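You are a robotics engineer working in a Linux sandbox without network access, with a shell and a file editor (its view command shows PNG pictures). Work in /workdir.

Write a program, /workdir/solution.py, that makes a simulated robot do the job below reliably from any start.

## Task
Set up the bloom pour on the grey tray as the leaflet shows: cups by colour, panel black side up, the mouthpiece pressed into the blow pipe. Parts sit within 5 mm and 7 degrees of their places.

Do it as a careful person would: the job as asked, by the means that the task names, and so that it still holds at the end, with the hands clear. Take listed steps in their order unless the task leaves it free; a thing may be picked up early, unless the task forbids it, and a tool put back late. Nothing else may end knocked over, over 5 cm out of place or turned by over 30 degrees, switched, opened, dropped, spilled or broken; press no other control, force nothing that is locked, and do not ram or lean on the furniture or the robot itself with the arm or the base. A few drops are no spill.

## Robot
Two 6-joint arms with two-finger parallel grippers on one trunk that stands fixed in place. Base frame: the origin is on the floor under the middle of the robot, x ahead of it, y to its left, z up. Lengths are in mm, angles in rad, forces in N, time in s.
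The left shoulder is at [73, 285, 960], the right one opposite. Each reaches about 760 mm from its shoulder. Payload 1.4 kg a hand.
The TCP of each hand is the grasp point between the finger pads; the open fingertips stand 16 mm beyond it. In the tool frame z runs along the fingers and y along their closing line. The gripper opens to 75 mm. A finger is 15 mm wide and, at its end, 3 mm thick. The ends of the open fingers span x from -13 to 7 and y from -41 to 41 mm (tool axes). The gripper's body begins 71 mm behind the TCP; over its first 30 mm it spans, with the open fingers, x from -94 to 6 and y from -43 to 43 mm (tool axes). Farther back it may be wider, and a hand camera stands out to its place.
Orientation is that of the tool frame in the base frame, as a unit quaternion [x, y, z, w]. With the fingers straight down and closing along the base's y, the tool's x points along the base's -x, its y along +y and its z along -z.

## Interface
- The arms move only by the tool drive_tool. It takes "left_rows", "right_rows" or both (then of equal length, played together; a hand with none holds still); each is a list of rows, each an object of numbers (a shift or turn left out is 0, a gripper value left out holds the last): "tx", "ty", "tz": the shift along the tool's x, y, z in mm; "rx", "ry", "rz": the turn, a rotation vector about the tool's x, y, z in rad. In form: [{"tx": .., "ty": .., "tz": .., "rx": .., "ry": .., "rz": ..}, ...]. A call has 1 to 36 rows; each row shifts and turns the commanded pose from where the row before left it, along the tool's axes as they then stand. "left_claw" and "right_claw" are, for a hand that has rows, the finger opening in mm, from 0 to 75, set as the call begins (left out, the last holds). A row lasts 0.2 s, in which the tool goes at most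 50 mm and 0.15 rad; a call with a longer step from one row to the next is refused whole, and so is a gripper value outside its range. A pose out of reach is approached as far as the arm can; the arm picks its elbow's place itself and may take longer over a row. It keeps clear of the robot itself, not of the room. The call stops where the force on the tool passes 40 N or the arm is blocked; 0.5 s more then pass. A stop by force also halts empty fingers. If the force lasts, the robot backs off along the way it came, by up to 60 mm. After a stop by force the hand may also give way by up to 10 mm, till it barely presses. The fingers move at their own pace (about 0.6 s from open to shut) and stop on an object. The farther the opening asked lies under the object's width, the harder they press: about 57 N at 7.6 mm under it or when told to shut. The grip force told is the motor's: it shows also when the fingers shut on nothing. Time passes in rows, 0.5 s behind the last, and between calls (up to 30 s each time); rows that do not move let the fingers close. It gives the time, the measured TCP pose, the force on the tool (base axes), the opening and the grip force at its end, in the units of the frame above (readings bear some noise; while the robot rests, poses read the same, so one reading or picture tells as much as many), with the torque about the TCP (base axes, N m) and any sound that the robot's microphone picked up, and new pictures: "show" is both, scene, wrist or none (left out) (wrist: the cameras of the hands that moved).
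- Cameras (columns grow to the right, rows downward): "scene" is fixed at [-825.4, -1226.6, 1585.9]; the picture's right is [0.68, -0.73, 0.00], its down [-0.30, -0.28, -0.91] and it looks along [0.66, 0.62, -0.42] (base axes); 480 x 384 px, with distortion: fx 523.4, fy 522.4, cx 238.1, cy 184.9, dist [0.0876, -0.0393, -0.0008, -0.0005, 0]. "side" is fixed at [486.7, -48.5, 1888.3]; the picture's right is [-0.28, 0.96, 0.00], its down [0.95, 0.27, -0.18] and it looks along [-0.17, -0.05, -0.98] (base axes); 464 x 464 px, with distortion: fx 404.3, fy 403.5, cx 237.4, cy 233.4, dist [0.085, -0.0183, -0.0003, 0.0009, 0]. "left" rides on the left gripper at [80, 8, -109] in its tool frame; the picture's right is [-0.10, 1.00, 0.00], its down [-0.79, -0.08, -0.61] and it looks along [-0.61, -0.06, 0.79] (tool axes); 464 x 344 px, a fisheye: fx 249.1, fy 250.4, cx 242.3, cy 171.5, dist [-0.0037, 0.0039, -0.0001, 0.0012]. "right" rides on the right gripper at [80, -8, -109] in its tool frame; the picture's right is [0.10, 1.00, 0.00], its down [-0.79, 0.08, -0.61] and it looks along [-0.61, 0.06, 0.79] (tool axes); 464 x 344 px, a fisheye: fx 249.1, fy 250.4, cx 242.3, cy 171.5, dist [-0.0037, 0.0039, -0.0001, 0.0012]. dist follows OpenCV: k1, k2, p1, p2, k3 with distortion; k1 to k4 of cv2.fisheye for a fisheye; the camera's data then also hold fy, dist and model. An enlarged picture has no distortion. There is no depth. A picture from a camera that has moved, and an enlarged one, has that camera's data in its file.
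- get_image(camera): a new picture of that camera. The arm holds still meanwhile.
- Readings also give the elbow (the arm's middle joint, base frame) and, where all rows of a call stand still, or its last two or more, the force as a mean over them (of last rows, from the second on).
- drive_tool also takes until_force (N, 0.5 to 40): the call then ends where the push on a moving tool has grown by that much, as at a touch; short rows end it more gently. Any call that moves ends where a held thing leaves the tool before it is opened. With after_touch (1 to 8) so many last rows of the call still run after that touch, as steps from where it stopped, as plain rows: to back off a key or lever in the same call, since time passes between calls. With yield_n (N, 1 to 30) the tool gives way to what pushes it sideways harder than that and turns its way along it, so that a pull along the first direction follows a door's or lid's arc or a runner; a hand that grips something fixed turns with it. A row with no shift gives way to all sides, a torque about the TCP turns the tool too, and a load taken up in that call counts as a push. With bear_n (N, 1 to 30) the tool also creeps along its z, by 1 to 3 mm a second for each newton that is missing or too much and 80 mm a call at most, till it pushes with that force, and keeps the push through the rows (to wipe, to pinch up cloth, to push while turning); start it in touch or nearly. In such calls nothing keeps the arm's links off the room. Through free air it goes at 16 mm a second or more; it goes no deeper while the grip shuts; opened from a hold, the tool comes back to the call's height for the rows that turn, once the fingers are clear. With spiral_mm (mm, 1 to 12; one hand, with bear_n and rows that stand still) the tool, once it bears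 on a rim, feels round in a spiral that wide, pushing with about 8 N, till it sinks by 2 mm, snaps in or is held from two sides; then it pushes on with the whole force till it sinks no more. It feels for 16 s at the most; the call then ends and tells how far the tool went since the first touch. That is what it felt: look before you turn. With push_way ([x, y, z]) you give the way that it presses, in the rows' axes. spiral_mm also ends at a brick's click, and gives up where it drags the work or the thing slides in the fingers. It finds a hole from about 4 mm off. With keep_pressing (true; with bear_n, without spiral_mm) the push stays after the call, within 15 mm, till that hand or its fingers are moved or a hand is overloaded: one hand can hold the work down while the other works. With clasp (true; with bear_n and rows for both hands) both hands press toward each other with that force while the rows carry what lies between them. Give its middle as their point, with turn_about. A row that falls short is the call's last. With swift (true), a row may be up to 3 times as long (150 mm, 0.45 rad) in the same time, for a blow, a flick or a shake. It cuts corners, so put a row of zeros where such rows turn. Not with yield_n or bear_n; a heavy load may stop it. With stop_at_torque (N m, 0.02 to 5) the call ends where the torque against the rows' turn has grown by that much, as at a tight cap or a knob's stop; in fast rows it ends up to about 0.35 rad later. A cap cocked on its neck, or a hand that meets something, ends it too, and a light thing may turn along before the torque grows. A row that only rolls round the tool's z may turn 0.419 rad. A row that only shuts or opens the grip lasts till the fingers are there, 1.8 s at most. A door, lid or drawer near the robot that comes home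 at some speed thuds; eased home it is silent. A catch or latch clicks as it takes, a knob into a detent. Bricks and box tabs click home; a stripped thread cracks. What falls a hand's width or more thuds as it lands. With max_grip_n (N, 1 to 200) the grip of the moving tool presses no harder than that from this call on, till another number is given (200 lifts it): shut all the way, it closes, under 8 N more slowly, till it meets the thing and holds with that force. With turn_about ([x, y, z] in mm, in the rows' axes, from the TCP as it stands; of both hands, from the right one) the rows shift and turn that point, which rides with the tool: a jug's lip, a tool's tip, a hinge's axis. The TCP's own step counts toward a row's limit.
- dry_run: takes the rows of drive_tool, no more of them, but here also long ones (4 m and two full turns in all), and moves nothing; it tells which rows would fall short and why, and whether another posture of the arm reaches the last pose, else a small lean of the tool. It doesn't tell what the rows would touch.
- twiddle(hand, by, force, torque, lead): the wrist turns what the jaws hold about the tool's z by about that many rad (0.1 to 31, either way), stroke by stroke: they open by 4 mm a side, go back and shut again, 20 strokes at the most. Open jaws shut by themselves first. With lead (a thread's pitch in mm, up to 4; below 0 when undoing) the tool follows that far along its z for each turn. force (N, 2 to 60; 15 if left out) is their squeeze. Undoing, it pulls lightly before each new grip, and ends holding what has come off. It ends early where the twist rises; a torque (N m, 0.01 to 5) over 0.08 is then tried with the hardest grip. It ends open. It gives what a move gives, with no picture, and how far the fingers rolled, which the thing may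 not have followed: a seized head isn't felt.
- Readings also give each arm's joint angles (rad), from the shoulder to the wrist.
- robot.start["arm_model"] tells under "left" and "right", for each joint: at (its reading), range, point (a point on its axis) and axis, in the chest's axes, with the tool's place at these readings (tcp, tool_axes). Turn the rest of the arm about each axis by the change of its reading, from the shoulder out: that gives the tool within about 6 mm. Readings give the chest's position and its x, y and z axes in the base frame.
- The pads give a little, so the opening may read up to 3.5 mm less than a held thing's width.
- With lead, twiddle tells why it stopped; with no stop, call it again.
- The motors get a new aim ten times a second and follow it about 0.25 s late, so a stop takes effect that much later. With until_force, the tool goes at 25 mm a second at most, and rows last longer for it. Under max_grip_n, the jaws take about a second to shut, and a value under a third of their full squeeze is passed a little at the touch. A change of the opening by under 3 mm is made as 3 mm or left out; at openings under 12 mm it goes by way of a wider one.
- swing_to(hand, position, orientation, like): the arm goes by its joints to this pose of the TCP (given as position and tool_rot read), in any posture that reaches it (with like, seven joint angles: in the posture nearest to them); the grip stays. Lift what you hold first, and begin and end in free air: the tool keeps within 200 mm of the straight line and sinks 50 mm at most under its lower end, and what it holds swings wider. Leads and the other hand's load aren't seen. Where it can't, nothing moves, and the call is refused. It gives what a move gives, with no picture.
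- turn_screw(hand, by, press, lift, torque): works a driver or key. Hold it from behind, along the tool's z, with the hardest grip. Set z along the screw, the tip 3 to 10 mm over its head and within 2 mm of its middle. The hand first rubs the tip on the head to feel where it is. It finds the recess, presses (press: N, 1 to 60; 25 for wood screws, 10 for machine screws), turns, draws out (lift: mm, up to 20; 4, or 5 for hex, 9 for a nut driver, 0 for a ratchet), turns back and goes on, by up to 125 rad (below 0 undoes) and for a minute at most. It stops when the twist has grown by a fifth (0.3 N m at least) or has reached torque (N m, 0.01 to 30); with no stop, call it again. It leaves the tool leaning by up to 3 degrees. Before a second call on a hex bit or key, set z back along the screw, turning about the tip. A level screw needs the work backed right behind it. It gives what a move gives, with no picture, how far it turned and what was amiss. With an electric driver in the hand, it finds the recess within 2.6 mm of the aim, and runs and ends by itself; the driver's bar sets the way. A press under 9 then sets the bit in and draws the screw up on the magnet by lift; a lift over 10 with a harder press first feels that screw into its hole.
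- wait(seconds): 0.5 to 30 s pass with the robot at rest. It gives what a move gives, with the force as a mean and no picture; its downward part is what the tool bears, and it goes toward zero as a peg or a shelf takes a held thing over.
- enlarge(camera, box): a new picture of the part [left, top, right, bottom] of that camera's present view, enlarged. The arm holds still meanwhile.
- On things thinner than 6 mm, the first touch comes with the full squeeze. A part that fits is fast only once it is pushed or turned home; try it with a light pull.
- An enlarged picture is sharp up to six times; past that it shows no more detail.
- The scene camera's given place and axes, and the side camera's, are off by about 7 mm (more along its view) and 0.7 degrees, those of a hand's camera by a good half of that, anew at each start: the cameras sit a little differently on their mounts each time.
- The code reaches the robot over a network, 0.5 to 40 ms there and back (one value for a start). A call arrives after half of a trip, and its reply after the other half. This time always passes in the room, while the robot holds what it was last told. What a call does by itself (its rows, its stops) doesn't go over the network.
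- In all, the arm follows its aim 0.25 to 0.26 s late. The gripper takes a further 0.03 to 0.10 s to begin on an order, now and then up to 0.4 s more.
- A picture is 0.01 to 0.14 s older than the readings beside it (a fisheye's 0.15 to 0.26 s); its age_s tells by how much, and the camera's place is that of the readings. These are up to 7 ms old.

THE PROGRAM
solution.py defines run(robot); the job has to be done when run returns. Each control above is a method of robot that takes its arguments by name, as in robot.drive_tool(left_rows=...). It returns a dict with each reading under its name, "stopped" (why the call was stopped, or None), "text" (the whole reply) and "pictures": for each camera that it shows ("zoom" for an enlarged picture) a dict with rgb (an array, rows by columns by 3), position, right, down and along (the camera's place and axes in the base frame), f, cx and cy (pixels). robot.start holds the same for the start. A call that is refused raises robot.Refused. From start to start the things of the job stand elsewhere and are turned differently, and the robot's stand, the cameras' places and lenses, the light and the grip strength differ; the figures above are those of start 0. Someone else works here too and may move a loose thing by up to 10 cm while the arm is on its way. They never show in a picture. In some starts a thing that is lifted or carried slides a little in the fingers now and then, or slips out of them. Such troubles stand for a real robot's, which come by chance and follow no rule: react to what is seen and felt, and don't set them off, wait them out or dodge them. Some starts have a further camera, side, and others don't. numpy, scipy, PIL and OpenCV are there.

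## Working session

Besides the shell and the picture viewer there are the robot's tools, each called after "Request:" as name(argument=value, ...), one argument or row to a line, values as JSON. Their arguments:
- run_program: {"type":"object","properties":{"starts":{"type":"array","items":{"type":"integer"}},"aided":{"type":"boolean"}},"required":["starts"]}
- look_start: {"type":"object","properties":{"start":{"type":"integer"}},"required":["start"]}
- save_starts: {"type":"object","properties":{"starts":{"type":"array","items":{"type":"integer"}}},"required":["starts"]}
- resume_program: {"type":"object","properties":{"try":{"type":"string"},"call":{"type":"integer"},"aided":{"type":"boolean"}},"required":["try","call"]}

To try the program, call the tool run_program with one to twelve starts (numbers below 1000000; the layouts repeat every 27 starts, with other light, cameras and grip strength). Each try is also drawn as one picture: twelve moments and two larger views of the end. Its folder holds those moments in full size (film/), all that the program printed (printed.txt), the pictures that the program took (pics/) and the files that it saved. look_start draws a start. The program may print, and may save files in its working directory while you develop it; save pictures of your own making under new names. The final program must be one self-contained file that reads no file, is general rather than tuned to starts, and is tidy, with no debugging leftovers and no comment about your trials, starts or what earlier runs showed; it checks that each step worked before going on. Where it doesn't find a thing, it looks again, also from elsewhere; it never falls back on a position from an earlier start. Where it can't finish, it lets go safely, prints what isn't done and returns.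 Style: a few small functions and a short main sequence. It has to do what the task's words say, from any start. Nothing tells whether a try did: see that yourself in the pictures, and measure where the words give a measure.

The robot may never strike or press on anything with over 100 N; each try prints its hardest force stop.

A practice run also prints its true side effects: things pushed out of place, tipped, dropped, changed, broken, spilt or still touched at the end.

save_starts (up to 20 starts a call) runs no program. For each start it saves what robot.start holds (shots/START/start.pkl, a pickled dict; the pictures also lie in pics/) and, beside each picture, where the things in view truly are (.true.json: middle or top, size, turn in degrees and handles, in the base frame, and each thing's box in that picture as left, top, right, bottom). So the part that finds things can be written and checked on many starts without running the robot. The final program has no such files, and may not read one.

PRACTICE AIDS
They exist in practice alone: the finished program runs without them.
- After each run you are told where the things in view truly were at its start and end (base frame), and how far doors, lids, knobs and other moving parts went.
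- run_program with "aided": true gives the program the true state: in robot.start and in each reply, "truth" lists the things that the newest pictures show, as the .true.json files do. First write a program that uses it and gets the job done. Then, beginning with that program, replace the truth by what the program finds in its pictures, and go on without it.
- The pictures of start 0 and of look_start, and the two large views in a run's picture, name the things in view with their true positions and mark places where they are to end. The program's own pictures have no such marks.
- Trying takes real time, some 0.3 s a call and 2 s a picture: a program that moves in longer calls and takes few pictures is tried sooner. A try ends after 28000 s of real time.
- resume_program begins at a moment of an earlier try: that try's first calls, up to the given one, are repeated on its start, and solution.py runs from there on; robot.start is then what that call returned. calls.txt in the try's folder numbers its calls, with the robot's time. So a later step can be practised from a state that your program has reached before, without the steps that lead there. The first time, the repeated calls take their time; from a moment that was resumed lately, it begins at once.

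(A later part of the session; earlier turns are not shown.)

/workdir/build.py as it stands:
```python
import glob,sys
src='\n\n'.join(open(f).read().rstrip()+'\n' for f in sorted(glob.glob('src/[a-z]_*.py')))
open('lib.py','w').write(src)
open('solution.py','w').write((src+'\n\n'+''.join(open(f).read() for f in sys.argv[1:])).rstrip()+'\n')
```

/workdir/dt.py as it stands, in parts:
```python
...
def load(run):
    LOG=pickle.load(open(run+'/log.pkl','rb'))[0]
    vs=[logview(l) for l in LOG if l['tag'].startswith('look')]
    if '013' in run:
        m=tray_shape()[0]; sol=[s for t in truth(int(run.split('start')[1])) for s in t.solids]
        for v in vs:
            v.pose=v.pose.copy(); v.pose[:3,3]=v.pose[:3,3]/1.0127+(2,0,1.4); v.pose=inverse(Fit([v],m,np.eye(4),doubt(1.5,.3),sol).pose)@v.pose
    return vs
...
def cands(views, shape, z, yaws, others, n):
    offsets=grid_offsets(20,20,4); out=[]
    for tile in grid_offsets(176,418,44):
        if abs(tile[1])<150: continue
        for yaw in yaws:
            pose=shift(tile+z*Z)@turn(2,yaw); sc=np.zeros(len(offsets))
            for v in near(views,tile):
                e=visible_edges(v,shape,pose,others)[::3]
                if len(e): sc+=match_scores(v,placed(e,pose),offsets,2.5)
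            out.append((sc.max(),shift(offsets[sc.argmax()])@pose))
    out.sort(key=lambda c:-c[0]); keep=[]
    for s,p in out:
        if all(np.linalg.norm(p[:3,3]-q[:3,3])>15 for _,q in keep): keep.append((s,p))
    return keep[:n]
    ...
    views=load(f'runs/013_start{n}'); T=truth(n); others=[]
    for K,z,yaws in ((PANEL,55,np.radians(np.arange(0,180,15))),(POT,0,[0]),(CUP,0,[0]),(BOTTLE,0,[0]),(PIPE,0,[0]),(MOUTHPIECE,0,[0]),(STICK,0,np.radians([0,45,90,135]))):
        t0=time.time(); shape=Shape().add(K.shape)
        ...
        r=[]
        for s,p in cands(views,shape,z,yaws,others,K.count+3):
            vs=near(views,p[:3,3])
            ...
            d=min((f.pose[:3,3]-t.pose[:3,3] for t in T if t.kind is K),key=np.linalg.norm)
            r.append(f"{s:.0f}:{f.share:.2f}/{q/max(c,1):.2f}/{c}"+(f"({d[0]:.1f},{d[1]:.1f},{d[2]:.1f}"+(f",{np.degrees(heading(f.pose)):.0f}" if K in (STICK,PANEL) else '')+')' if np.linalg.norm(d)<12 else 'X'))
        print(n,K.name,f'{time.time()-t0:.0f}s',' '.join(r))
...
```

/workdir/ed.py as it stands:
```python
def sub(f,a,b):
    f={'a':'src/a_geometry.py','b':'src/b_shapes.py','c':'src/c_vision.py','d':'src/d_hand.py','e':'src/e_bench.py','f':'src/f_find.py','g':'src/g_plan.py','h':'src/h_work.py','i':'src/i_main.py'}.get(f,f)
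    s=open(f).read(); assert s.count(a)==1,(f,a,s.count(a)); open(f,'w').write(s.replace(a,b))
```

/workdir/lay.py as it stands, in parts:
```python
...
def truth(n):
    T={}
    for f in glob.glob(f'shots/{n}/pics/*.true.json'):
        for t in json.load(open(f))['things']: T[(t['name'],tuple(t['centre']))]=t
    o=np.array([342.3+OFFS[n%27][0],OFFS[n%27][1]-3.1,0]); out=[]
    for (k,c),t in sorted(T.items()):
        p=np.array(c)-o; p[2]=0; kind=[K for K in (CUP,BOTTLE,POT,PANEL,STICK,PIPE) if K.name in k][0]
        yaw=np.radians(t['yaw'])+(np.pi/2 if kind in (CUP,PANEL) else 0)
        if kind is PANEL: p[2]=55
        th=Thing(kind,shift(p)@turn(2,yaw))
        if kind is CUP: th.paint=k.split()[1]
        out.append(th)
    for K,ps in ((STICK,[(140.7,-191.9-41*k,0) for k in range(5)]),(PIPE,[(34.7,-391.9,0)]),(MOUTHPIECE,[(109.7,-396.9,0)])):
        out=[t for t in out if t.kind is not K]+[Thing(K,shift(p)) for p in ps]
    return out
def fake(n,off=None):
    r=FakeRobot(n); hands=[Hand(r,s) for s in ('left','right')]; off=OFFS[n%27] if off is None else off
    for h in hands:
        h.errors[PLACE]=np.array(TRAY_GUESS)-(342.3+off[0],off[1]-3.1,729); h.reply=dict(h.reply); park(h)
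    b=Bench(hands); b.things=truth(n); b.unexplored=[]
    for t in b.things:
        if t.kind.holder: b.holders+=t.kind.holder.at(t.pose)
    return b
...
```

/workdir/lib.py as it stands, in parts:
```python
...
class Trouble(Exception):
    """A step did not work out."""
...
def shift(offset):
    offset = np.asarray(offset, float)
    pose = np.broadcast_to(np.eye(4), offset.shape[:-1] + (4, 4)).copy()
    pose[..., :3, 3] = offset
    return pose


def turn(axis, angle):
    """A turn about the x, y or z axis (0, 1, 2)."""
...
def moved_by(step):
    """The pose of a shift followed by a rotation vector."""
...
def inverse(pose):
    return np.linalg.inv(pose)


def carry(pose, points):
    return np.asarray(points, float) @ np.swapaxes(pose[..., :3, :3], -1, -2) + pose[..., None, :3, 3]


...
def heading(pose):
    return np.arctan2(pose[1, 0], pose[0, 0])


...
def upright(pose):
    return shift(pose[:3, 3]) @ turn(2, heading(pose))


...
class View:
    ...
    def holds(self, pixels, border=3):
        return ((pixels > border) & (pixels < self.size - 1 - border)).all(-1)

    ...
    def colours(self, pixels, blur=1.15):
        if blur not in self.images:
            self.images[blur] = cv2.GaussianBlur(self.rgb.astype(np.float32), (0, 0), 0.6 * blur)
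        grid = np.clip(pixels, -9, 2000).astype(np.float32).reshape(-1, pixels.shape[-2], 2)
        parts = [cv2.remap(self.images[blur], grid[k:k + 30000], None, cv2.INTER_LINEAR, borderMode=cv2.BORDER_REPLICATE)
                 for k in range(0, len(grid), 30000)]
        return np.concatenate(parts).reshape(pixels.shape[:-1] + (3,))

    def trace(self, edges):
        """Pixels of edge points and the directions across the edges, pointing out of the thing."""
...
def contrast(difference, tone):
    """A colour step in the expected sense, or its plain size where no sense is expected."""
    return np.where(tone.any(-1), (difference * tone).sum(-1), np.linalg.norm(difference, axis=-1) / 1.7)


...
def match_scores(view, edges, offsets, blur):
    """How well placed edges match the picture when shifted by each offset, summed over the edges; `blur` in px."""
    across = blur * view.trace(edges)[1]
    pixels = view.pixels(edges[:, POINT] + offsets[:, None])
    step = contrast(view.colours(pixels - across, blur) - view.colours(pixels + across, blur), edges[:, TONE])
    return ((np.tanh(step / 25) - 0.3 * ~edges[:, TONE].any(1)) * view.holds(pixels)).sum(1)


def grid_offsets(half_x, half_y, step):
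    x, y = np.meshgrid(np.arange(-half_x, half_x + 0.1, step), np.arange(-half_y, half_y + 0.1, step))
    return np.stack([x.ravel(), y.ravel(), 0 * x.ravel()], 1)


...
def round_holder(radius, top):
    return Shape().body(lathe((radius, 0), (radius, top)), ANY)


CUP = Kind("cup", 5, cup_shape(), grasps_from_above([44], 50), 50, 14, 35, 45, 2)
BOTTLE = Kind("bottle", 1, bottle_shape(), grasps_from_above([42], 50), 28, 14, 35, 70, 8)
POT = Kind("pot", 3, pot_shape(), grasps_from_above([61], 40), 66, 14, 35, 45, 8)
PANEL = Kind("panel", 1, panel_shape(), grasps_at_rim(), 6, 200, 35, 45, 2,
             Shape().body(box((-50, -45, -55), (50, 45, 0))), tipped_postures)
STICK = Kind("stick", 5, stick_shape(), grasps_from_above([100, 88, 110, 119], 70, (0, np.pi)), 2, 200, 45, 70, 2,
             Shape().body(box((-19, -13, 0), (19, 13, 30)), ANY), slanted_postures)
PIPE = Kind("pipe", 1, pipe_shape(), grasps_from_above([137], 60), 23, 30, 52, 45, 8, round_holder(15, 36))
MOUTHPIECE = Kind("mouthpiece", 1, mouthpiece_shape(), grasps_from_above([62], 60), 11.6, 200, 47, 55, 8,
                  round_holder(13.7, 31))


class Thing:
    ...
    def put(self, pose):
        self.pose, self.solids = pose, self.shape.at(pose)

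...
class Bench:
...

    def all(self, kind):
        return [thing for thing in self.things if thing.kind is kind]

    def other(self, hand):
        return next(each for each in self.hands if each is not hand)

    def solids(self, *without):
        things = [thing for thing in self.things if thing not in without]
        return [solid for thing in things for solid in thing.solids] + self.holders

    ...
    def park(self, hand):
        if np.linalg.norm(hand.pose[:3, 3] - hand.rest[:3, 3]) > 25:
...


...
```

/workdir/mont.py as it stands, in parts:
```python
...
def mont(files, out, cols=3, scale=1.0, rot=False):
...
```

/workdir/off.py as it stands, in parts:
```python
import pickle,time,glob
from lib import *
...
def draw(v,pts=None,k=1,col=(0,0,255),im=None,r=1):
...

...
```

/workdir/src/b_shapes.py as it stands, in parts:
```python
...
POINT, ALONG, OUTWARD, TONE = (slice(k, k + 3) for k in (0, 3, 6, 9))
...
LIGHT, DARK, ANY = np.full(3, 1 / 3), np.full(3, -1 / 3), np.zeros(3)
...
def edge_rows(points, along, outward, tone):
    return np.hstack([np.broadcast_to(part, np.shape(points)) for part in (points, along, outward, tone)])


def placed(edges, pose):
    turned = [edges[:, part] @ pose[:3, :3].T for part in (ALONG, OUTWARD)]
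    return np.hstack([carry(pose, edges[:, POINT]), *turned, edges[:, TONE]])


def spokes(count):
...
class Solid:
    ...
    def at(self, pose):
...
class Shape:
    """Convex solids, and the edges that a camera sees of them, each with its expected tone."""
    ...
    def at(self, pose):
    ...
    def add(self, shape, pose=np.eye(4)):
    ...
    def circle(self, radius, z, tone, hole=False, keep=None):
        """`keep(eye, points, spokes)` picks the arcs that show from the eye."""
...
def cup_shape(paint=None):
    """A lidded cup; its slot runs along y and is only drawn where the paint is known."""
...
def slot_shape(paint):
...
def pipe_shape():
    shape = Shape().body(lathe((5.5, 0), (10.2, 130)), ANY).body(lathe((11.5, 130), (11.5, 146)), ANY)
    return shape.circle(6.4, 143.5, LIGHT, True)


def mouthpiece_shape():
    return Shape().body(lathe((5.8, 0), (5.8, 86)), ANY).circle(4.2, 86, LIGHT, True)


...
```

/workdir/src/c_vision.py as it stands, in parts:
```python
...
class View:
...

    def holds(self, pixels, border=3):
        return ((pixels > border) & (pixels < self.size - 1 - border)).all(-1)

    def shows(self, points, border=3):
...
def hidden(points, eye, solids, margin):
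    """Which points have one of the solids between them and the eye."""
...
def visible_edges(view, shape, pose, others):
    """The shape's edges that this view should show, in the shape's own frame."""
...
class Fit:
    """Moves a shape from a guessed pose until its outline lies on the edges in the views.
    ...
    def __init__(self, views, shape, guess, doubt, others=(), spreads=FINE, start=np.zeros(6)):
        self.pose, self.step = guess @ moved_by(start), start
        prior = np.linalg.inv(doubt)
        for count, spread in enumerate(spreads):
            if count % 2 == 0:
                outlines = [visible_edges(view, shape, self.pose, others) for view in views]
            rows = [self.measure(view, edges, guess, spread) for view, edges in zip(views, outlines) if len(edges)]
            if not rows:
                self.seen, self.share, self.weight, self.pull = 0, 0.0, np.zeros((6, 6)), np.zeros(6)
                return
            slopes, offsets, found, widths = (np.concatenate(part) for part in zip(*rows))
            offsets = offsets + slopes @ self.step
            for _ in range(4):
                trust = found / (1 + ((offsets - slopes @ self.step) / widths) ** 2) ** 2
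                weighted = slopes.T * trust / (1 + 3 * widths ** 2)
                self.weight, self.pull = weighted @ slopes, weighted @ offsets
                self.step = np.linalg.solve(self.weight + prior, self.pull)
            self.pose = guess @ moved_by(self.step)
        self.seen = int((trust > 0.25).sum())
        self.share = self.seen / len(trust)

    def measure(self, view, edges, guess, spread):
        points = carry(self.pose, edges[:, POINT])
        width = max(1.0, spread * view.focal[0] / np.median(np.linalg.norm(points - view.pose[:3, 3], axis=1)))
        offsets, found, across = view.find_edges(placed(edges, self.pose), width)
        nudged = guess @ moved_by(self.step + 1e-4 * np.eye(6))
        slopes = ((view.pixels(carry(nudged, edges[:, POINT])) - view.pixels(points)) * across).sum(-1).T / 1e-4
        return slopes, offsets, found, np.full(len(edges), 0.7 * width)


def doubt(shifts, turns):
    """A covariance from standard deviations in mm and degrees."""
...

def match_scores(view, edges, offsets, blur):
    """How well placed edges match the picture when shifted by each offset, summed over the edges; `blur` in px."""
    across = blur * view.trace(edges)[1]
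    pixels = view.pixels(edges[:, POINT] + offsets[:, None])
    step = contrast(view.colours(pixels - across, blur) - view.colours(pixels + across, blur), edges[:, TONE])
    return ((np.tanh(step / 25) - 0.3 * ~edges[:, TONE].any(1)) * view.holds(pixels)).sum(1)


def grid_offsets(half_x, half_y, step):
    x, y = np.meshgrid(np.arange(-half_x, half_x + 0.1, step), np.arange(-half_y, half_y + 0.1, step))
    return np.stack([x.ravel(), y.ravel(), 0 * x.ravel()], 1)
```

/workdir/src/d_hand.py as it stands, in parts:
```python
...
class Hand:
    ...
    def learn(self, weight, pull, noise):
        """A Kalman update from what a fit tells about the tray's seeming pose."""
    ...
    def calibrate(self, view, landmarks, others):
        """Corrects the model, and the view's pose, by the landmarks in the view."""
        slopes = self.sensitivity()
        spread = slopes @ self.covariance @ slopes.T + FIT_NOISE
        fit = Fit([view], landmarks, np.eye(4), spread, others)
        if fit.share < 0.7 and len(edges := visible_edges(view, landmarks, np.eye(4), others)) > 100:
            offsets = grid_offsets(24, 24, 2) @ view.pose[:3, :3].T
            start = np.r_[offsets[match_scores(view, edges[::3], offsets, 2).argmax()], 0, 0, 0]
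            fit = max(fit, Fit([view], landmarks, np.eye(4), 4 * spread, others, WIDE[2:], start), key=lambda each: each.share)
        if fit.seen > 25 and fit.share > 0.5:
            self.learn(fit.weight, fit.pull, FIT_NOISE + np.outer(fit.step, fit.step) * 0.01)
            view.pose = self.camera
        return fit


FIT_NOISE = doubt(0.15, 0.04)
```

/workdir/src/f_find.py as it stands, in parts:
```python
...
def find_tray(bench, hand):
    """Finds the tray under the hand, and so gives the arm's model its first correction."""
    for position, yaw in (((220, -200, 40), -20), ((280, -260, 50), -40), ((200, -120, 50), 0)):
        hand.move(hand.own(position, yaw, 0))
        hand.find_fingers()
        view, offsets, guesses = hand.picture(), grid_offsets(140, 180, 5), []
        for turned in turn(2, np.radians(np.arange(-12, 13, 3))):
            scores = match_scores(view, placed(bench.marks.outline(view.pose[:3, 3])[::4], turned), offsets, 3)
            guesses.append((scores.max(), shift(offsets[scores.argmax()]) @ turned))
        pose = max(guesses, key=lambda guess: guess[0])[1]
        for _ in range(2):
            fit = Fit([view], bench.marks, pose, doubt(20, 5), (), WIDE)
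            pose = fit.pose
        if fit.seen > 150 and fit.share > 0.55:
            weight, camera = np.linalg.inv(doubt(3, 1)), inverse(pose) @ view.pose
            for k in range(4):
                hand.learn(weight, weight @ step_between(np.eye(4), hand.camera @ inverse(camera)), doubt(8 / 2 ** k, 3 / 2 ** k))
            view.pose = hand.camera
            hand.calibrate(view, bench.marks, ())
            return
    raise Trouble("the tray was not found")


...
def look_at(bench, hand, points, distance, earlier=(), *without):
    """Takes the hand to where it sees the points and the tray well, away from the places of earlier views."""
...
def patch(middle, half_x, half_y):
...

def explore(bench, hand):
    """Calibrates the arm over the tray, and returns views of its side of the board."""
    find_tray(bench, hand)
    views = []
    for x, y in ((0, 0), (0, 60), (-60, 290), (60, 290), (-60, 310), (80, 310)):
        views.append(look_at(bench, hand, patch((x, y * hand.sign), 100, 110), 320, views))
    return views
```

View /workdir/v/a.png

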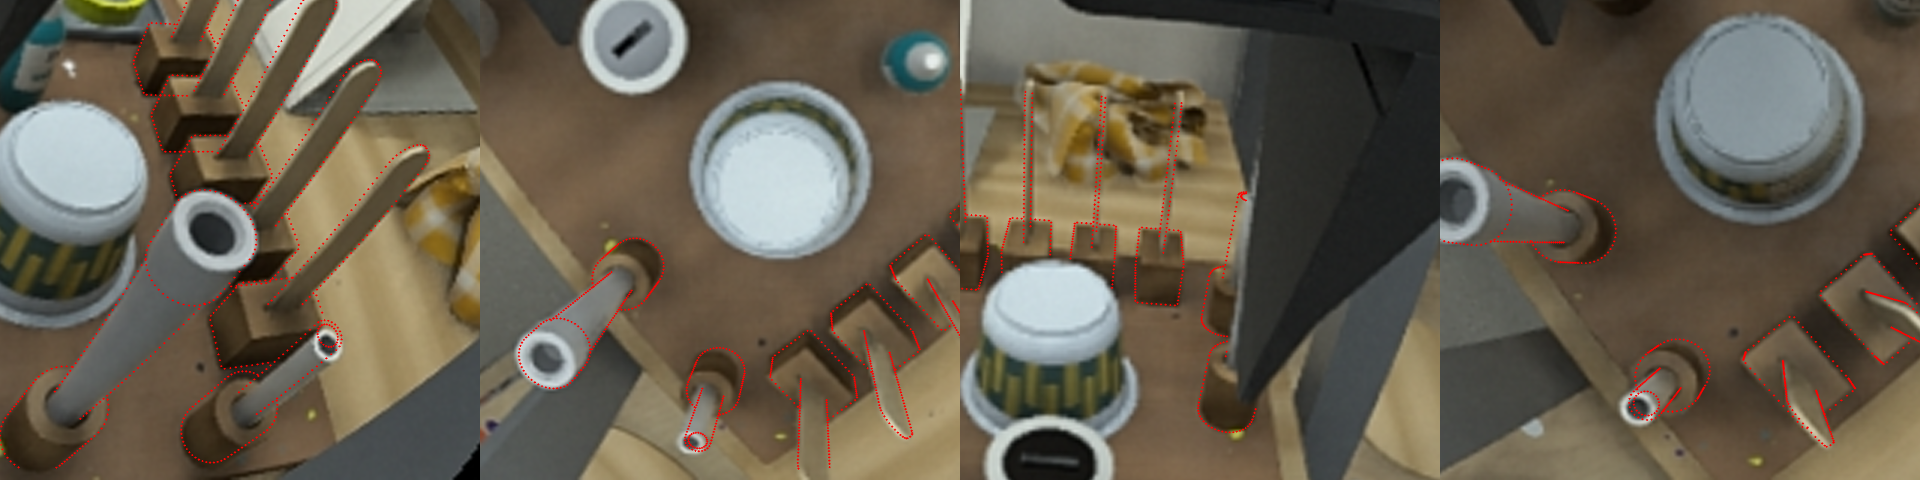

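```bash
cd /workdir && python - <<'EOF'
from ed import sub
sub('c','''    across = blur * view.trace(edges)[1]
    pixels = view.pixels(edges[:, POINT] + offsets[:, None])
    step = contrast(view.colours(pixels - across, blur) - view.colours(pixels + across, blur), edges[:, TONE])
    return ((np.tanh(step / 25) - 0.3 * ~edges[:, TONE].any(1)) * view.holds(pixels)).sum(1)
''','''    across = blur * view.trace(edges)[1]
    pixels = view.pixels(edges[:, POINT] + offsets[:, None])
    step, drift = (contrast(view.colours(pixels - way, blur) - view.colours(pixels + way, blur), edges[:, TONE])
                   for way in (across, across[:, ::-1] * (1, -1)))
    return ((step - np.abs(drift)) / (np.hypot(step, drift) + 8) * view.holds(pixels)).sum(1)
''')
sub('lay.py','(109.7,-396.9,0)','(110,-399.3,0)')
sub('dt.py',"np.radians(np.arange(0,180,15))","np.radians(np.arange(0,180,30))")
sub('dt.py',"offsets,2.5)","offsets,2)")
sub('dt.py',"grid_offsets(20,20,4)","grid_offsets(21,21,3)")
sub('dt.py',"""(f"({d[0]:.1f},{d[1]:.1f},{d[2]:.1f}"+(f",{np.degrees(heading(f.pose)):.0f}" if K in (STICK,PANEL) else '')+')' if np.linalg.norm(d)<12 else 'X')""","('' if np.linalg.norm(d)<2 else '?' if np.linalg.norm(d)<12 else 'X')")
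sub('dt.py',"/{c}","")
sub('dt.py',"K.count+3","K.count+2")
EOF
python build.py; python dt.py 0 & python dt.py 1 > /tmp/1.txt; wait; cat /tmp/1.txt
```

```text
0 panel 18s 231:0.79/0.62 66:0.22/0.18X 47:0.20/0.09X
0 pot 4s 340:0.79/0.58 301:0.82/0.62 141:0.74/0.57 5:0.00/0.20X 4:0.00/-0.16X
0 cup 2s 121:0.81/0.70 111:0.79/0.66 108:0.77/0.66 108:0.72/0.64 98:0.75/0.69 29:0.43/0.51X 25:0.35/0.40X
0 bottle 2s 99:0.67/0.51 21:0.36/0.12X 20:0.52/0.15X
0 pipe 3s 97:0.74/0.48 55:0.35/0.17X 55:0.29/0.14X
0 mouthpiece 2s 36:0.36/0.13X 31:0.40/0.17X 30:0.67/0.41
0 stick 8s 106:0.68/0.45 86:0.72/0.43 67:0.74/0.43 65:0.52/0.39? 58:0.71/0.41 41:0.31/0.16X 38:0.30/0.19X
1 panel 18s 212:0.91/0.67 37:0.22/0.08X 32:0.21/0.08X
1 pot 4s 325:0.82/0.60 318:0.73/0.53 140:0.85/0.59 21:0.00/0.00X 5:0.00/0.00X
1 cup 2s 139:0.84/0.69 118:0.81/0.69 112:0.82/0.66 96:0.82/0.60 83:0.77/0.64 33:0.41/0.43X 32:0.30/0.52X
1 bottle 2s 110:0.81/0.57 26:0.52/0.23X 21:0.25/0.20X
1 pipe 3s 115:0.78/0.48 59:0.30/0.17X 51:0.31/0.15X
1 mouthpiece 2s 62:0.75/0.49 36:0.30/0.10X 29:0.28/0.13X
1 stick 8s 97:0.66/0.46 91:0.74/0.43 79:0.70/0.46 65:0.71/0.40 55:0.31/0.15X 53:0.77/0.45 48:0.36/0.23X
```

```bash
cd /workdir && python - <<'EOF'
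from ed import sub
sub('b','''    turned = [edges[:, part] @ pose[:3, :3].T for part in (ALONG, OUTWARD)]
    return np.hstack([carry(pose, edges[:, POINT]), *turned, edges[:, TONE]])
''','''    turned = [edges[:, part] @ np.swapaxes(pose[..., :3, :3], -1, -2) for part in (ALONG, OUTWARD)]
    return edge_rows(carry(pose, edges[:, POINT]), *turned, edges[:, TONE])
''')
sub('b','''    return np.hstack([np.broadcast_to(part, np.shape(points)) for part in (points, along, outward, tone)])
''','''    return np.concatenate([np.broadcast_to(part, np.shape(points)) for part in (points, along, outward, tone)], -1)
''')
sub('b','''    return shape.circle(6.4, 143.5, LIGHT, True)
''','''    return shape.circle(11.5, 146, LIGHT).circle(6.4, 143.5, LIGHT, True)
''')
sub('b','''ANY).circle(4.2, 86, LIGHT, True)''','''ANY).circle(5.8, 86, LIGHT).circle(4.2, 86, LIGHT, True)''')
s=open('src/c_vision.py').read()
i=s.index('def match_scores'); j=s.index('def grid_offsets')
s=s[:i]+'''def match_scores(view, edges, blur, offsets=np.zeros((1, 3))):
    """How well placed edges match the picture, summed over each set of edges or for each offset; `blur` in px."""
    across = blur * view.trace(edges)[1]
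    pixels = view.pixels(edges[..., POINT] + offsets[:, None])
    step, drift = (contrast(view.colours(pixels - way, blur) - view.colours(pixels + way, blur), edges[..., TONE])
                   for way in (across, across[..., ::-1] * (1, -1)))
    return ((step - np.abs(drift)) / (np.hypot(step, drift) + 8) * view.holds(pixels)).sum(-1)


def pose_scores(views, shape, pose, steps, others, grain):
    """How well the shape matches at each step from the pose, judged with a blur of `grain` mm."""
    scores = np.zeros(len(steps))
    for view in views:
        edges = visible_edges(view, shape, pose, others)
        if len(edges):
            sparse = edges[::len(edges) // 90 + 1]
            blur = max(1.2, round(grain * view.scale(carry(pose, sparse[:, POINT]))))
            scores += match_scores(view, placed(sparse, pose @ moved_by(steps)), blur) * len(edges) / len(sparse)
    return scores


def best_fit(views, shape, guess, spread, others):
    """A fit near the guess or, where that is poor, from the best of many poses farther off."""
    fit = Fit(views, shape, guess, spread, others)
    if fit.share < 0.7 and fit.expected > 20:
        steps = np.random.default_rng(0).multivariate_normal(np.zeros(6), 6 * spread, 2500)
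        for start in steps[np.argsort(-pose_scores(views, shape, guess, steps, others, 2.5))[:3]]:
            fit = max(fit, Fit(views, shape, guess, 6 * spread, others, start=start), key=lambda each: each.seen * each.share)
    return fit


'''+s[j:]
open('src/c_vision.py','w').write(s)
sub('c','''                self.seen, self.share, self.weight, self.pull = 0, 0.0, np.zeros((6, 6)), np.zeros(6)
                return
''','''                self.expected = self.seen = self.share = 0
                return
''')
sub('c','''        self.seen = int((trust > 0.25).sum())
        self.share = self.seen / len(trust)
''','''        self.expected, self.seen = len(trust), int((trust > 0.25).sum())
        self.share = self.seen / self.expected

    @property
    def good(self):
        return self.seen > 20 and self.share > 0.5
''')
sub('c','''        width = max(1.0, spread * view.focal[0] / np.median(np.linalg.norm(points - view.pose[:3, 3], axis=1)))
''','''        width = max(1.0, spread * view.scale(points))
''')
sub('c','''    def holds(self''','''    def scale(self, points):
        """Pixels for each mm at these points."""
        return self.focal[0] / np.median(np.linalg.norm(points - self.pose[:3, 3], axis=1))

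    def holds(self''')
s=open('src/d_hand.py').read()
i=s.index('        spread = slopes @ self.covariance @ slopes.T + FIT_NOISE'); j=s.index('            self.learn(fit.weight')
s=s[:i]+'''        fit = best_fit([view], landmarks, np.eye(4), slopes @ self.covariance @ slopes.T + FIT_NOISE, others)
        if fit.good:
'''+s[j:]
open('src/d_hand.py','w').write(s)
sub('f','turned), offsets, 3)','turned), 3, offsets)')

s=open('src/f_find.py').read()
i=s.index('def explore')
s=s[:i]+'''def explore(bench, hand):
    """Calibrates the arm over the tray, and returns views of its side of the board."""
    find_tray(bench, hand)
    views = []
    for x, y in ((0, 0), (0, 60), (-60, 290), (60, 290), (-60, 310), (80, 310)):
        views.append(look_at(bench, hand, patch((x, y * hand.sign), 100, 110), 320, views))
    bench.park(hand)
    return views


TILE = 45


def within_sight(views, point):
    return [view for view in views if np.linalg.norm(view.pose[:3, 3] - point) < 520]


def likely_poses(views, shape, tiles, yaws, others):
    """For each tile and yaw the pose where the shape matches the views best; the best come first."""
    offsets, guesses = grid_offsets(TILE // 2 - 1, TILE // 2 - 1, 3), []
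    for tile, yaw in itertools.product(tiles, yaws):
        pose, scores = shift(tile) @ turn(2, yaw), np.zeros(len(offsets))
        for view in within_sight(views, tile):
            edges = visible_edges(view, shape, pose, others)
            sparse = edges[::len(edges) // 60 + 1]
            if len(edges):
                scores += match_scores(view, placed(sparse, pose), 2, offsets) * len(edges) / len(sparse)
        guesses.append((-scores.max(), shift(offsets[scores.argmax()]) @ pose))
    return [pose for _, pose in sorted(guesses, key=lambda guess: guess[0])]


def search(bench, views, kind, shape, tiles, count, *without):
    """The poses of up to `count` upright things of a shape, apart from the things already known."""
    others, tried, found = bench.solids(*without), [np.full(3, np.inf)], []
    taken = [thing.pose[:3, 3] for thing in bench.things if thing not in without]
    yaws = np.arange(0, np.pi, np.pi / 5) if kind in (PANEL, STICK) else [0]
    for pose in likely_poses(views, shape, tiles, yaws, others):
        if len(tried) <= 2 * count + 6 and np.linalg.norm(np.array(tried) - pose[:3, 3], axis=1).min() > 9:
            tried.append(pose[:3, 3])
            near = within_sight(views, pose[:3, 3])
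            fit = Fit(near, shape, pose, doubt((5, 5, 0.5), (0.3, 0.3, 15)), others)
            fit = Fit(near, shape, fit.pose, doubt((5, 5, 0.5), (0.3, 0.3, 15)), others)
            match = pose_scores(near, shape, fit.pose, np.zeros((1, 6)), others, 0.5)[0]
            if fit.seen > 60 and fit.share > 0.55 and match > 0.28 * fit.expected:
                found.append((match * fit.share, upright(fit.pose)))
    poses = []
    for _, pose in sorted(found, key=lambda each: -each[0]):
        if len(poses) < count and all(np.linalg.norm(pose[:3, 3] - spot) > 22 for spot in taken):
            poses.append(pose)
            taken.append(pose[:3, 3])
    return poses


LID_COLOURS = {"yellow": (0.9, 0.9, 0.2), "pink": (0.85, 0.2, 0.45), "purple": (0.4, 0.25, 0.75),
               "white": (1, 1, 1), "black": (0.2, 0.2, 0.2)}


def lid_colour(bench, views, cup):
    """The colour of the lid's middle against its white rim, from the views that glint least."""
    ratios = []
    for view in within_sight(views, cup.pose[:3, 3]):
        circles = [carry(cup.pose, radius * spokes(24) + 50 * Z) for radius in (15.5, 22)]
        shown = view.shows(circles[1]) & ~hidden(circles[1], view.pose[:3, 3], bench.solids(cup), 1)
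        if shown.mean() > 0.6:
            middle, rim = (np.median(view.colours(view.pixels(circle[shown])), 0) for circle in circles)
            ratios.append(middle / rim)
    return np.percentile(ratios, 25, axis=0) if ratios else np.full(3, 0.6)


def with_slot_found(views, cup, pose, others):
    steps = np.outer(np.radians(np.arange(-90, 90, 4)), np.r_[0, 0, 0, Z])
    return pose @ moved_by(steps[pose_scores(views, slot_shape(cup.paint), pose, steps, others, 1.0).argmax()])


def name_cups(bench, views):
    cups = bench.all(CUP)
    colours = np.array([lid_colour(bench, views, cup) for cup in cups])
    for k, paint in zip(*linear_sum_assignment(((colours[:, None] - list(LID_COLOURS.values())) ** 2).sum(2))):
        cup = cups[k]
        cup.paint = list(LID_COLOURS)[paint]
        cup.shape = cup_shape(cup.paint)
        cup.put(with_slot_found(within_sight(views, cup.pose[:3, 3]), cup, cup.pose, bench.solids(cup)))


def find_things(bench, views, tiles):
    """Adds the things that are still missing, as far as the views show them; tells whether all are there."""
    for kind in KINDS:
        if (missing := kind.count - len(bench.all(kind))):
            shape = Shape().add(kind.shape).add(kind.holder or Shape())
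            height = -min((solid.low[2] for solid in shape.solids))
            for pose in search(bench, views, kind, kind.shape if height else shape, tiles + height * Z, missing):
                bench.add(Thing(kind, pose))
    return all(len(bench.all(kind)) == kind.count for kind in KINDS)


def survey(bench):
    """Finds the tray and every part, with more views of the board for as long as a part is missing."""
    views = [view for hand in bench.hands for view in explore(bench, hand)]
    tiles = grid_offsets(4 * TILE, 10 * TILE, TILE)
    beside_tray = tiles[np.abs(tiles[:, 1]) > 150]
    for y in (380, 230, 300, 80, None):
        if find_things(bench, views, beside_tray if y == 380 else tiles):
            name_cups(bench, views)
            bench.unexplored = []
            return
        for hand in bench.hands if y else ():
            for x in (-100, 100):
                views.append(look_at(bench, hand, patch((x, y * hand.sign), 70, 70), 290, views))
            bench.park(hand)
    raise Trouble("not found: " + ", ".join(kind.name for kind in KINDS if len(bench.all(kind)) < kind.count))
'''
open('src/f_find.py','w').write(s)
sub('e','''                  round_holder(13.7, 31))
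''','''                  round_holder(13.7, 31))
KINDS = (POT, CUP, BOTTLE, PANEL, PIPE, STICK, MOUTHPIECE)
''')
sub('e','''    def all(self, kind):''','''    def add(self, thing):
        self.things.append(thing)
        if thing.kind.holder:
            self.holders += thing.kind.holder.at(thing.pose)
        if thing.kind is STICK:
            self.stick_holders.append(thing.pose)

    def all(self, kind):''')
EOF
python build.py; cat > dt4.py <<'EOF'
from dt import *
for n in map(int,sys.argv[1:]):
    views=load(f'runs/013_start{n}'); T=truth(n); b=fake(n); b.things=[]; b.holders=[]; t0=time.time()
    tiles=grid_offsets(4*TILE,10*TILE,TILE); ok=find_things(b,views,tiles[abs(tiles[:,1])>150]); name_cups(b,views); s=[]
    for t in b.things:
        o=min((o for o in T if o.kind is t.kind),key=lambda o:np.linalg.norm(o.pose[:3,3]-t.pose[:3,3]))
        s.append(f"{t.kind.name[:2]}{np.linalg.norm(o.pose[:3,3]-t.pose[:3,3]):.1f}"+(f"/{(np.degrees(heading(t.pose)-heading(o.pose))+90)%180-90:.0f}" if t.kind.spins==2 else '')+('' if o.paint==t.paint else 'PAINT'))
    print(n,ok,round(time.time()-t0),' '.join(s)); print('   ',[(c.paint,lid_colour(b,views,c).round(2).tolist()) for c in b.all(CUP)]) if n<2 else 0
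EOF
python dt4.py 0 2 7 & python dt4.py 1 3 8 > /tmp/1.txt; wait; cat /tmp/1.txt
```

```text
0 True 41 po0.3 po0.1 po0.2 cu0.3/0 cu0.1/2 cu0.4/1 cu0.7/2 cu0.2/-0 bo0.4 pa1.0/-0 pi0.4 st1.2/1 st1.0/-0 st1.2/0 st1.3/-0 st0.8/-0 mo1.4
    [('purple', [0.36000001430511475, 0.25, 0.6200000047683716]), ('black', [0.20000000298023224, 0.20000000298023224, 0.20000000298023224]), ('yellow', [1.0, 1.0099999904632568, 0.23999999463558197]), ('white', [1.0399999618530273, 1.0399999618530273, 1.0399999618530273]), ('pink', [0.7599999904632568, 0.18000000715255737, 0.44999998807907104])]
2 True 41 po0.5 po0.4 po0.9 cu0.5/-2 cu0.2/-0 cu0.5/-2 cu0.5/1 cu0.2/-2 bo0.7 pa0.3/-0 pi0.5 st1.1/1 st1.0/1 st1.1/0 st0.9/-0 st1.0/-0 mo1.5
7 False 41 po0.6 po0.8 po1.0 cu0.1/0 cu0.2/-0 cu0.2/2 cu0.5/0 bo1.0 pa0.4/0 pi0.6 st1.3/1 st1.0/-1 st1.2/1 st1.4/-0 st1.2/-1 mo1.8
1 True 40 po0.4 po0.5 po0.7 cu0.6/0 cu0.3/1 cu0.3/-0 cu0.6/-0 cu0.4/-2 bo0.7 pa0.7/-0 pi0.4 st1.4/5 st1.0/0 st1.3/0 st0.9/1 st1.5/0 mo1.1
    [('purple', [0.3100000023841858, 0.18000000715255737, 0.6100000143051147]), ('yellow', [0.9900000095367432, 1.0, 0.17000000178813934]), ('black', [0.11999999731779099, 0.12999999523162842, 0.12999999523162842]), ('white', [1.0499999523162842, 1.0499999523162842, 1.0499999523162842]), ('pink', [0.75, 0.17000000178813934, 0.4399999976158142])]
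3 False 39 po0.3 po0.9 po0.5 cu0.9/1 cu0.4/1 cu0.5/2 cu1.1/-2 cu1.9/1 pa1.0/-0 st1.3/3 st1.3/1 st2.6/1 st2.3/2
8 True 38 po0.5 po0.2 po1.0 cu0.2/3 cu0.1/2 cu0.4/-1 cu0.3/-1 cu0.4/-1 bo0.4 pa0.3/0 pi0.6 st1.2/0 st1.2/0 st1.0/-1 st1.3/-0 st1.9/8 mo1.5
```

```bash
cd /workdir && cat > dt3.py <<'EOF'
from dt import *
ims=[]
for n in map(int,sys.argv[1:]):
  views=load(f'runs/013_start{n}'); T=truth(n)
  for v in views[-4:]:
    k=1.; im=cv2.resize(v.rgb[...,::-1].copy(),None,fx=k,fy=k,interpolation=cv2.INTER_CUBIC)
    for t in T:
        sh=Shape().add(t.shape).add(t.kind.holder or Shape())
        draw(v,carry(t.pose,visible_edges(v,sh,t.pose,[s for o in T if o is not t for s in o.solids])[::2,POINT]),k,(0,0,255),im,.5)
    ims.append(im[::-1,::-1])
mont(ims,'v/a.png',4,1)
EOF
python dt3.py 3 7
```

```text
(no output)
```

View /workdir/v/a.png

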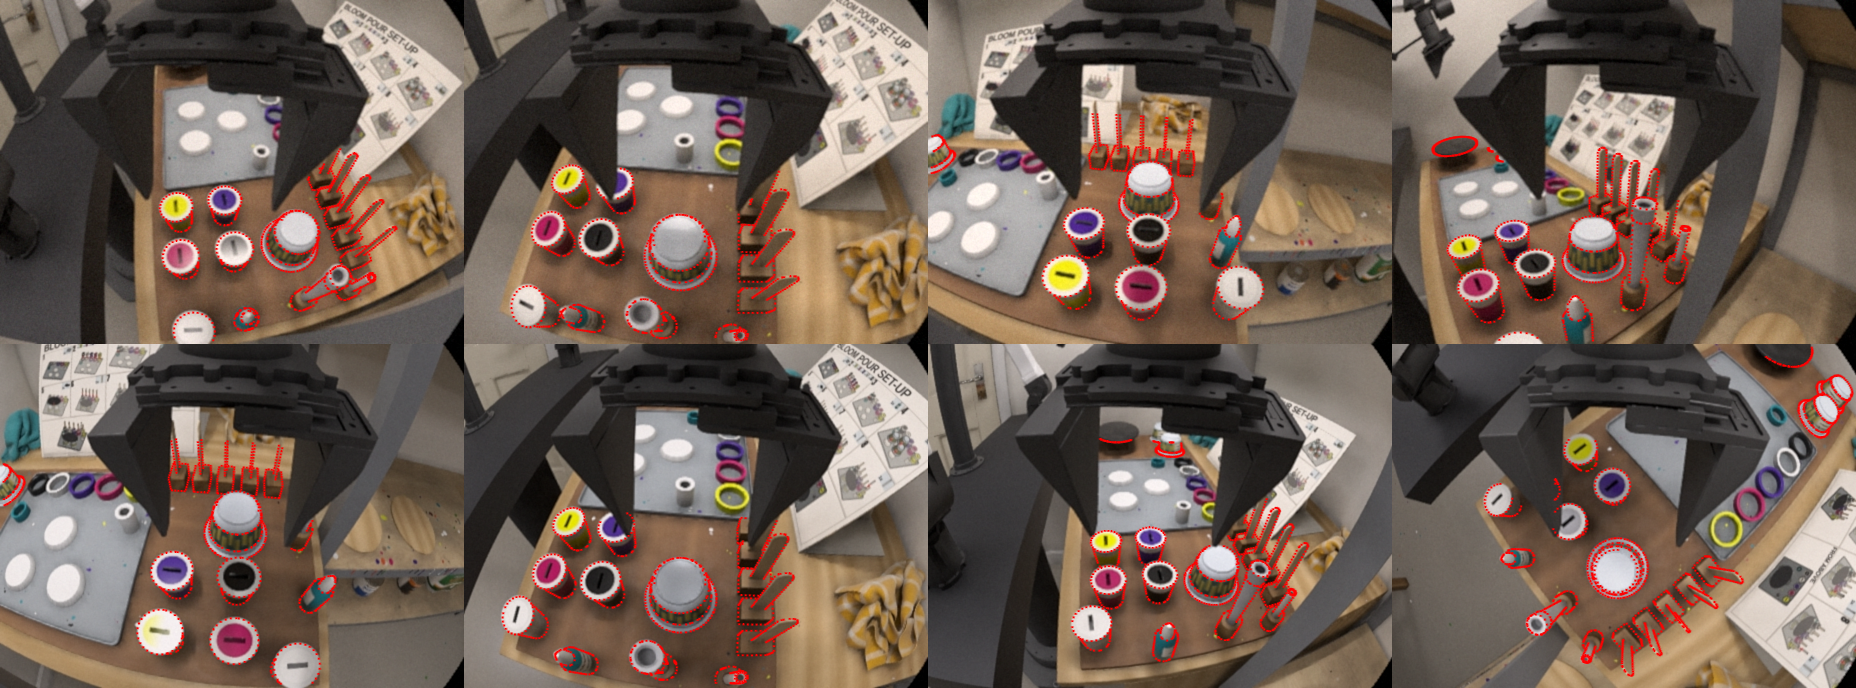

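```bash
cd /workdir && python - <<'EOF'
from ed import sub
sub('f','''def find_things(bench, views, tiles):
    """Adds the things that are still missing, as far as the views show them; tells whether all are there."""
    for kind in KINDS:
        if (missing := kind.count - len(bench.all(kind))):
            shape = Shape().add(kind.shape).add(kind.holder or Shape())
            height = -min((solid.low[2] for solid in shape.solids))
            for pose in search(bench, views, kind, kind.shape if height else shape, tiles + height * Z, missing):
                bench.add(Thing(kind, pose))
''','''def reconcile(bench, views):
    """Lets the views and the things found in them correct each other."""
    landmarks = Shape().add(bench.marks)
    for thing in bench.things:
        landmarks.add(thing.shape, thing.pose)
    for view in views:
        if (fit := Fit([view], landmarks, np.eye(4), doubt(2, 0.4), bench.holders)).good:
            view.pose = inverse(fit.pose) @ view.pose
    for thing in bench.things:
        near = within_sight(views, thing.pose[:3, 3])
        if (fit := Fit(near, thing.shape, thing.pose, doubt((2, 2, 0.2), (0.2, 0.2, 4)), bench.solids(thing))).good:
            thing.put(upright(fit.pose))


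def find_things(bench, views, tiles):
    """Adds the things that are still missing, as far as the views show them; tells whether all are there."""
    for kind in KINDS * 2:
        if (missing := kind.count - len(bench.all(kind))):
            shape = Shape().add(kind.shape).add(kind.holder or Shape())
            height = -min((solid.low[2] for solid in shape.solids))
            for pose in search(bench, views, kind, kind.shape if height else shape, tiles + height * Z, missing):
                bench.add(Thing(kind, pose))
            reconcile(bench, views)
''')
sub('f','''            if fit.seen > 60 and''','''            if DEBUG and kind.name in DEBUG: print(kind.name,pose[:2,3],fit.pose[:2,3],fit.seen,round(fit.share,2),round(match/max(1,fit.expected),2))
            if fit.seen > 60 and''')
sub('f','TILE = 45','TILE = 45\nDEBUG=[]')
sub('dt4.py',"; print('   ',[(c.paint,lid_colour(b,views,c).round(2).tolist()) for c in b.all(CUP)]) if n<2 else 0","")
sub('dt4.py',"for n in map(int,sys.argv[1:]):","DEBUG+=[a for a in sys.argv[1:] if a.isalpha()]\nfor n in [int(a) for a in sys.argv[1:] if a.isdigit()]:")
EOF
python build.py; python dt4.py 7 cup & python dt4.py 3 > /tmp/1.txt; wait; cat /tmp/1.txt
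```

```text
cup [-126. -225.] [-125.5 -225.1] 549 0.82 0.64
cup [ -51. -225.] [ -50.4 -225.3] 488 0.8 0.62
cup [ -51. -306.] [ -50.4 -305.1] 452 0.8 0.61
cup [-126. -306.] [-125.4 -304.8] 405 0.76 0.61
cup [-150. -372.] [-151.4 -373. ] 359 0.73 0.51
cup [-159. -375.] [-151.5 -373. ] 342 0.7 0.51
cup [ 96. 234.] [ 96. 234.] 0 0 0.0
cup [  45. -288.] [  44.5 -288.8] 0 0 0.0
cup [ 96. 249.] [ 93.  248.4] 37 0.6 0.6
cup [  45. -306.] [  45.  -307.5] 17 0.37 0.62
cup [114. 237.] [108.8 238.3] 0 0 0.0
cup [114. 249.] [107.1 244.6] 0 0 0.0
cup [-153. -384.] [-153.5 -379.8] 125 0.25 0.17
cup [ 93. 360.] [ 92.6 359. ] 18 0.42 0.5
cup [114. 369.] [109.3 370.9] 7 1.0 0.78
cup [-33. 276.] [-32.2 273.9] 45 0.11 0.05
7 True 52 po0.6 po0.7 po0.9 cu0.4/1 cu0.5/1 cu0.3/-5 cu0.2/-2 cu0.2/-1 bo0.4 pa0.5/0 pi0.8 st0.9/1 st0.8/1 st0.7/-0 st0.7/-0 st0.6/-0 mo1.4
3 True 63 po0.3 po0.8 po0.4 cu0.7/1 cu0.4/1 cu0.3/1 cu0.7/-1 cu1.3/-2 bo1.2 pa1.2/-0 pi1.5 st0.9/4 st1.2/4 st0.4/9 st0.8/6 mo1.3 st0.8/5
```

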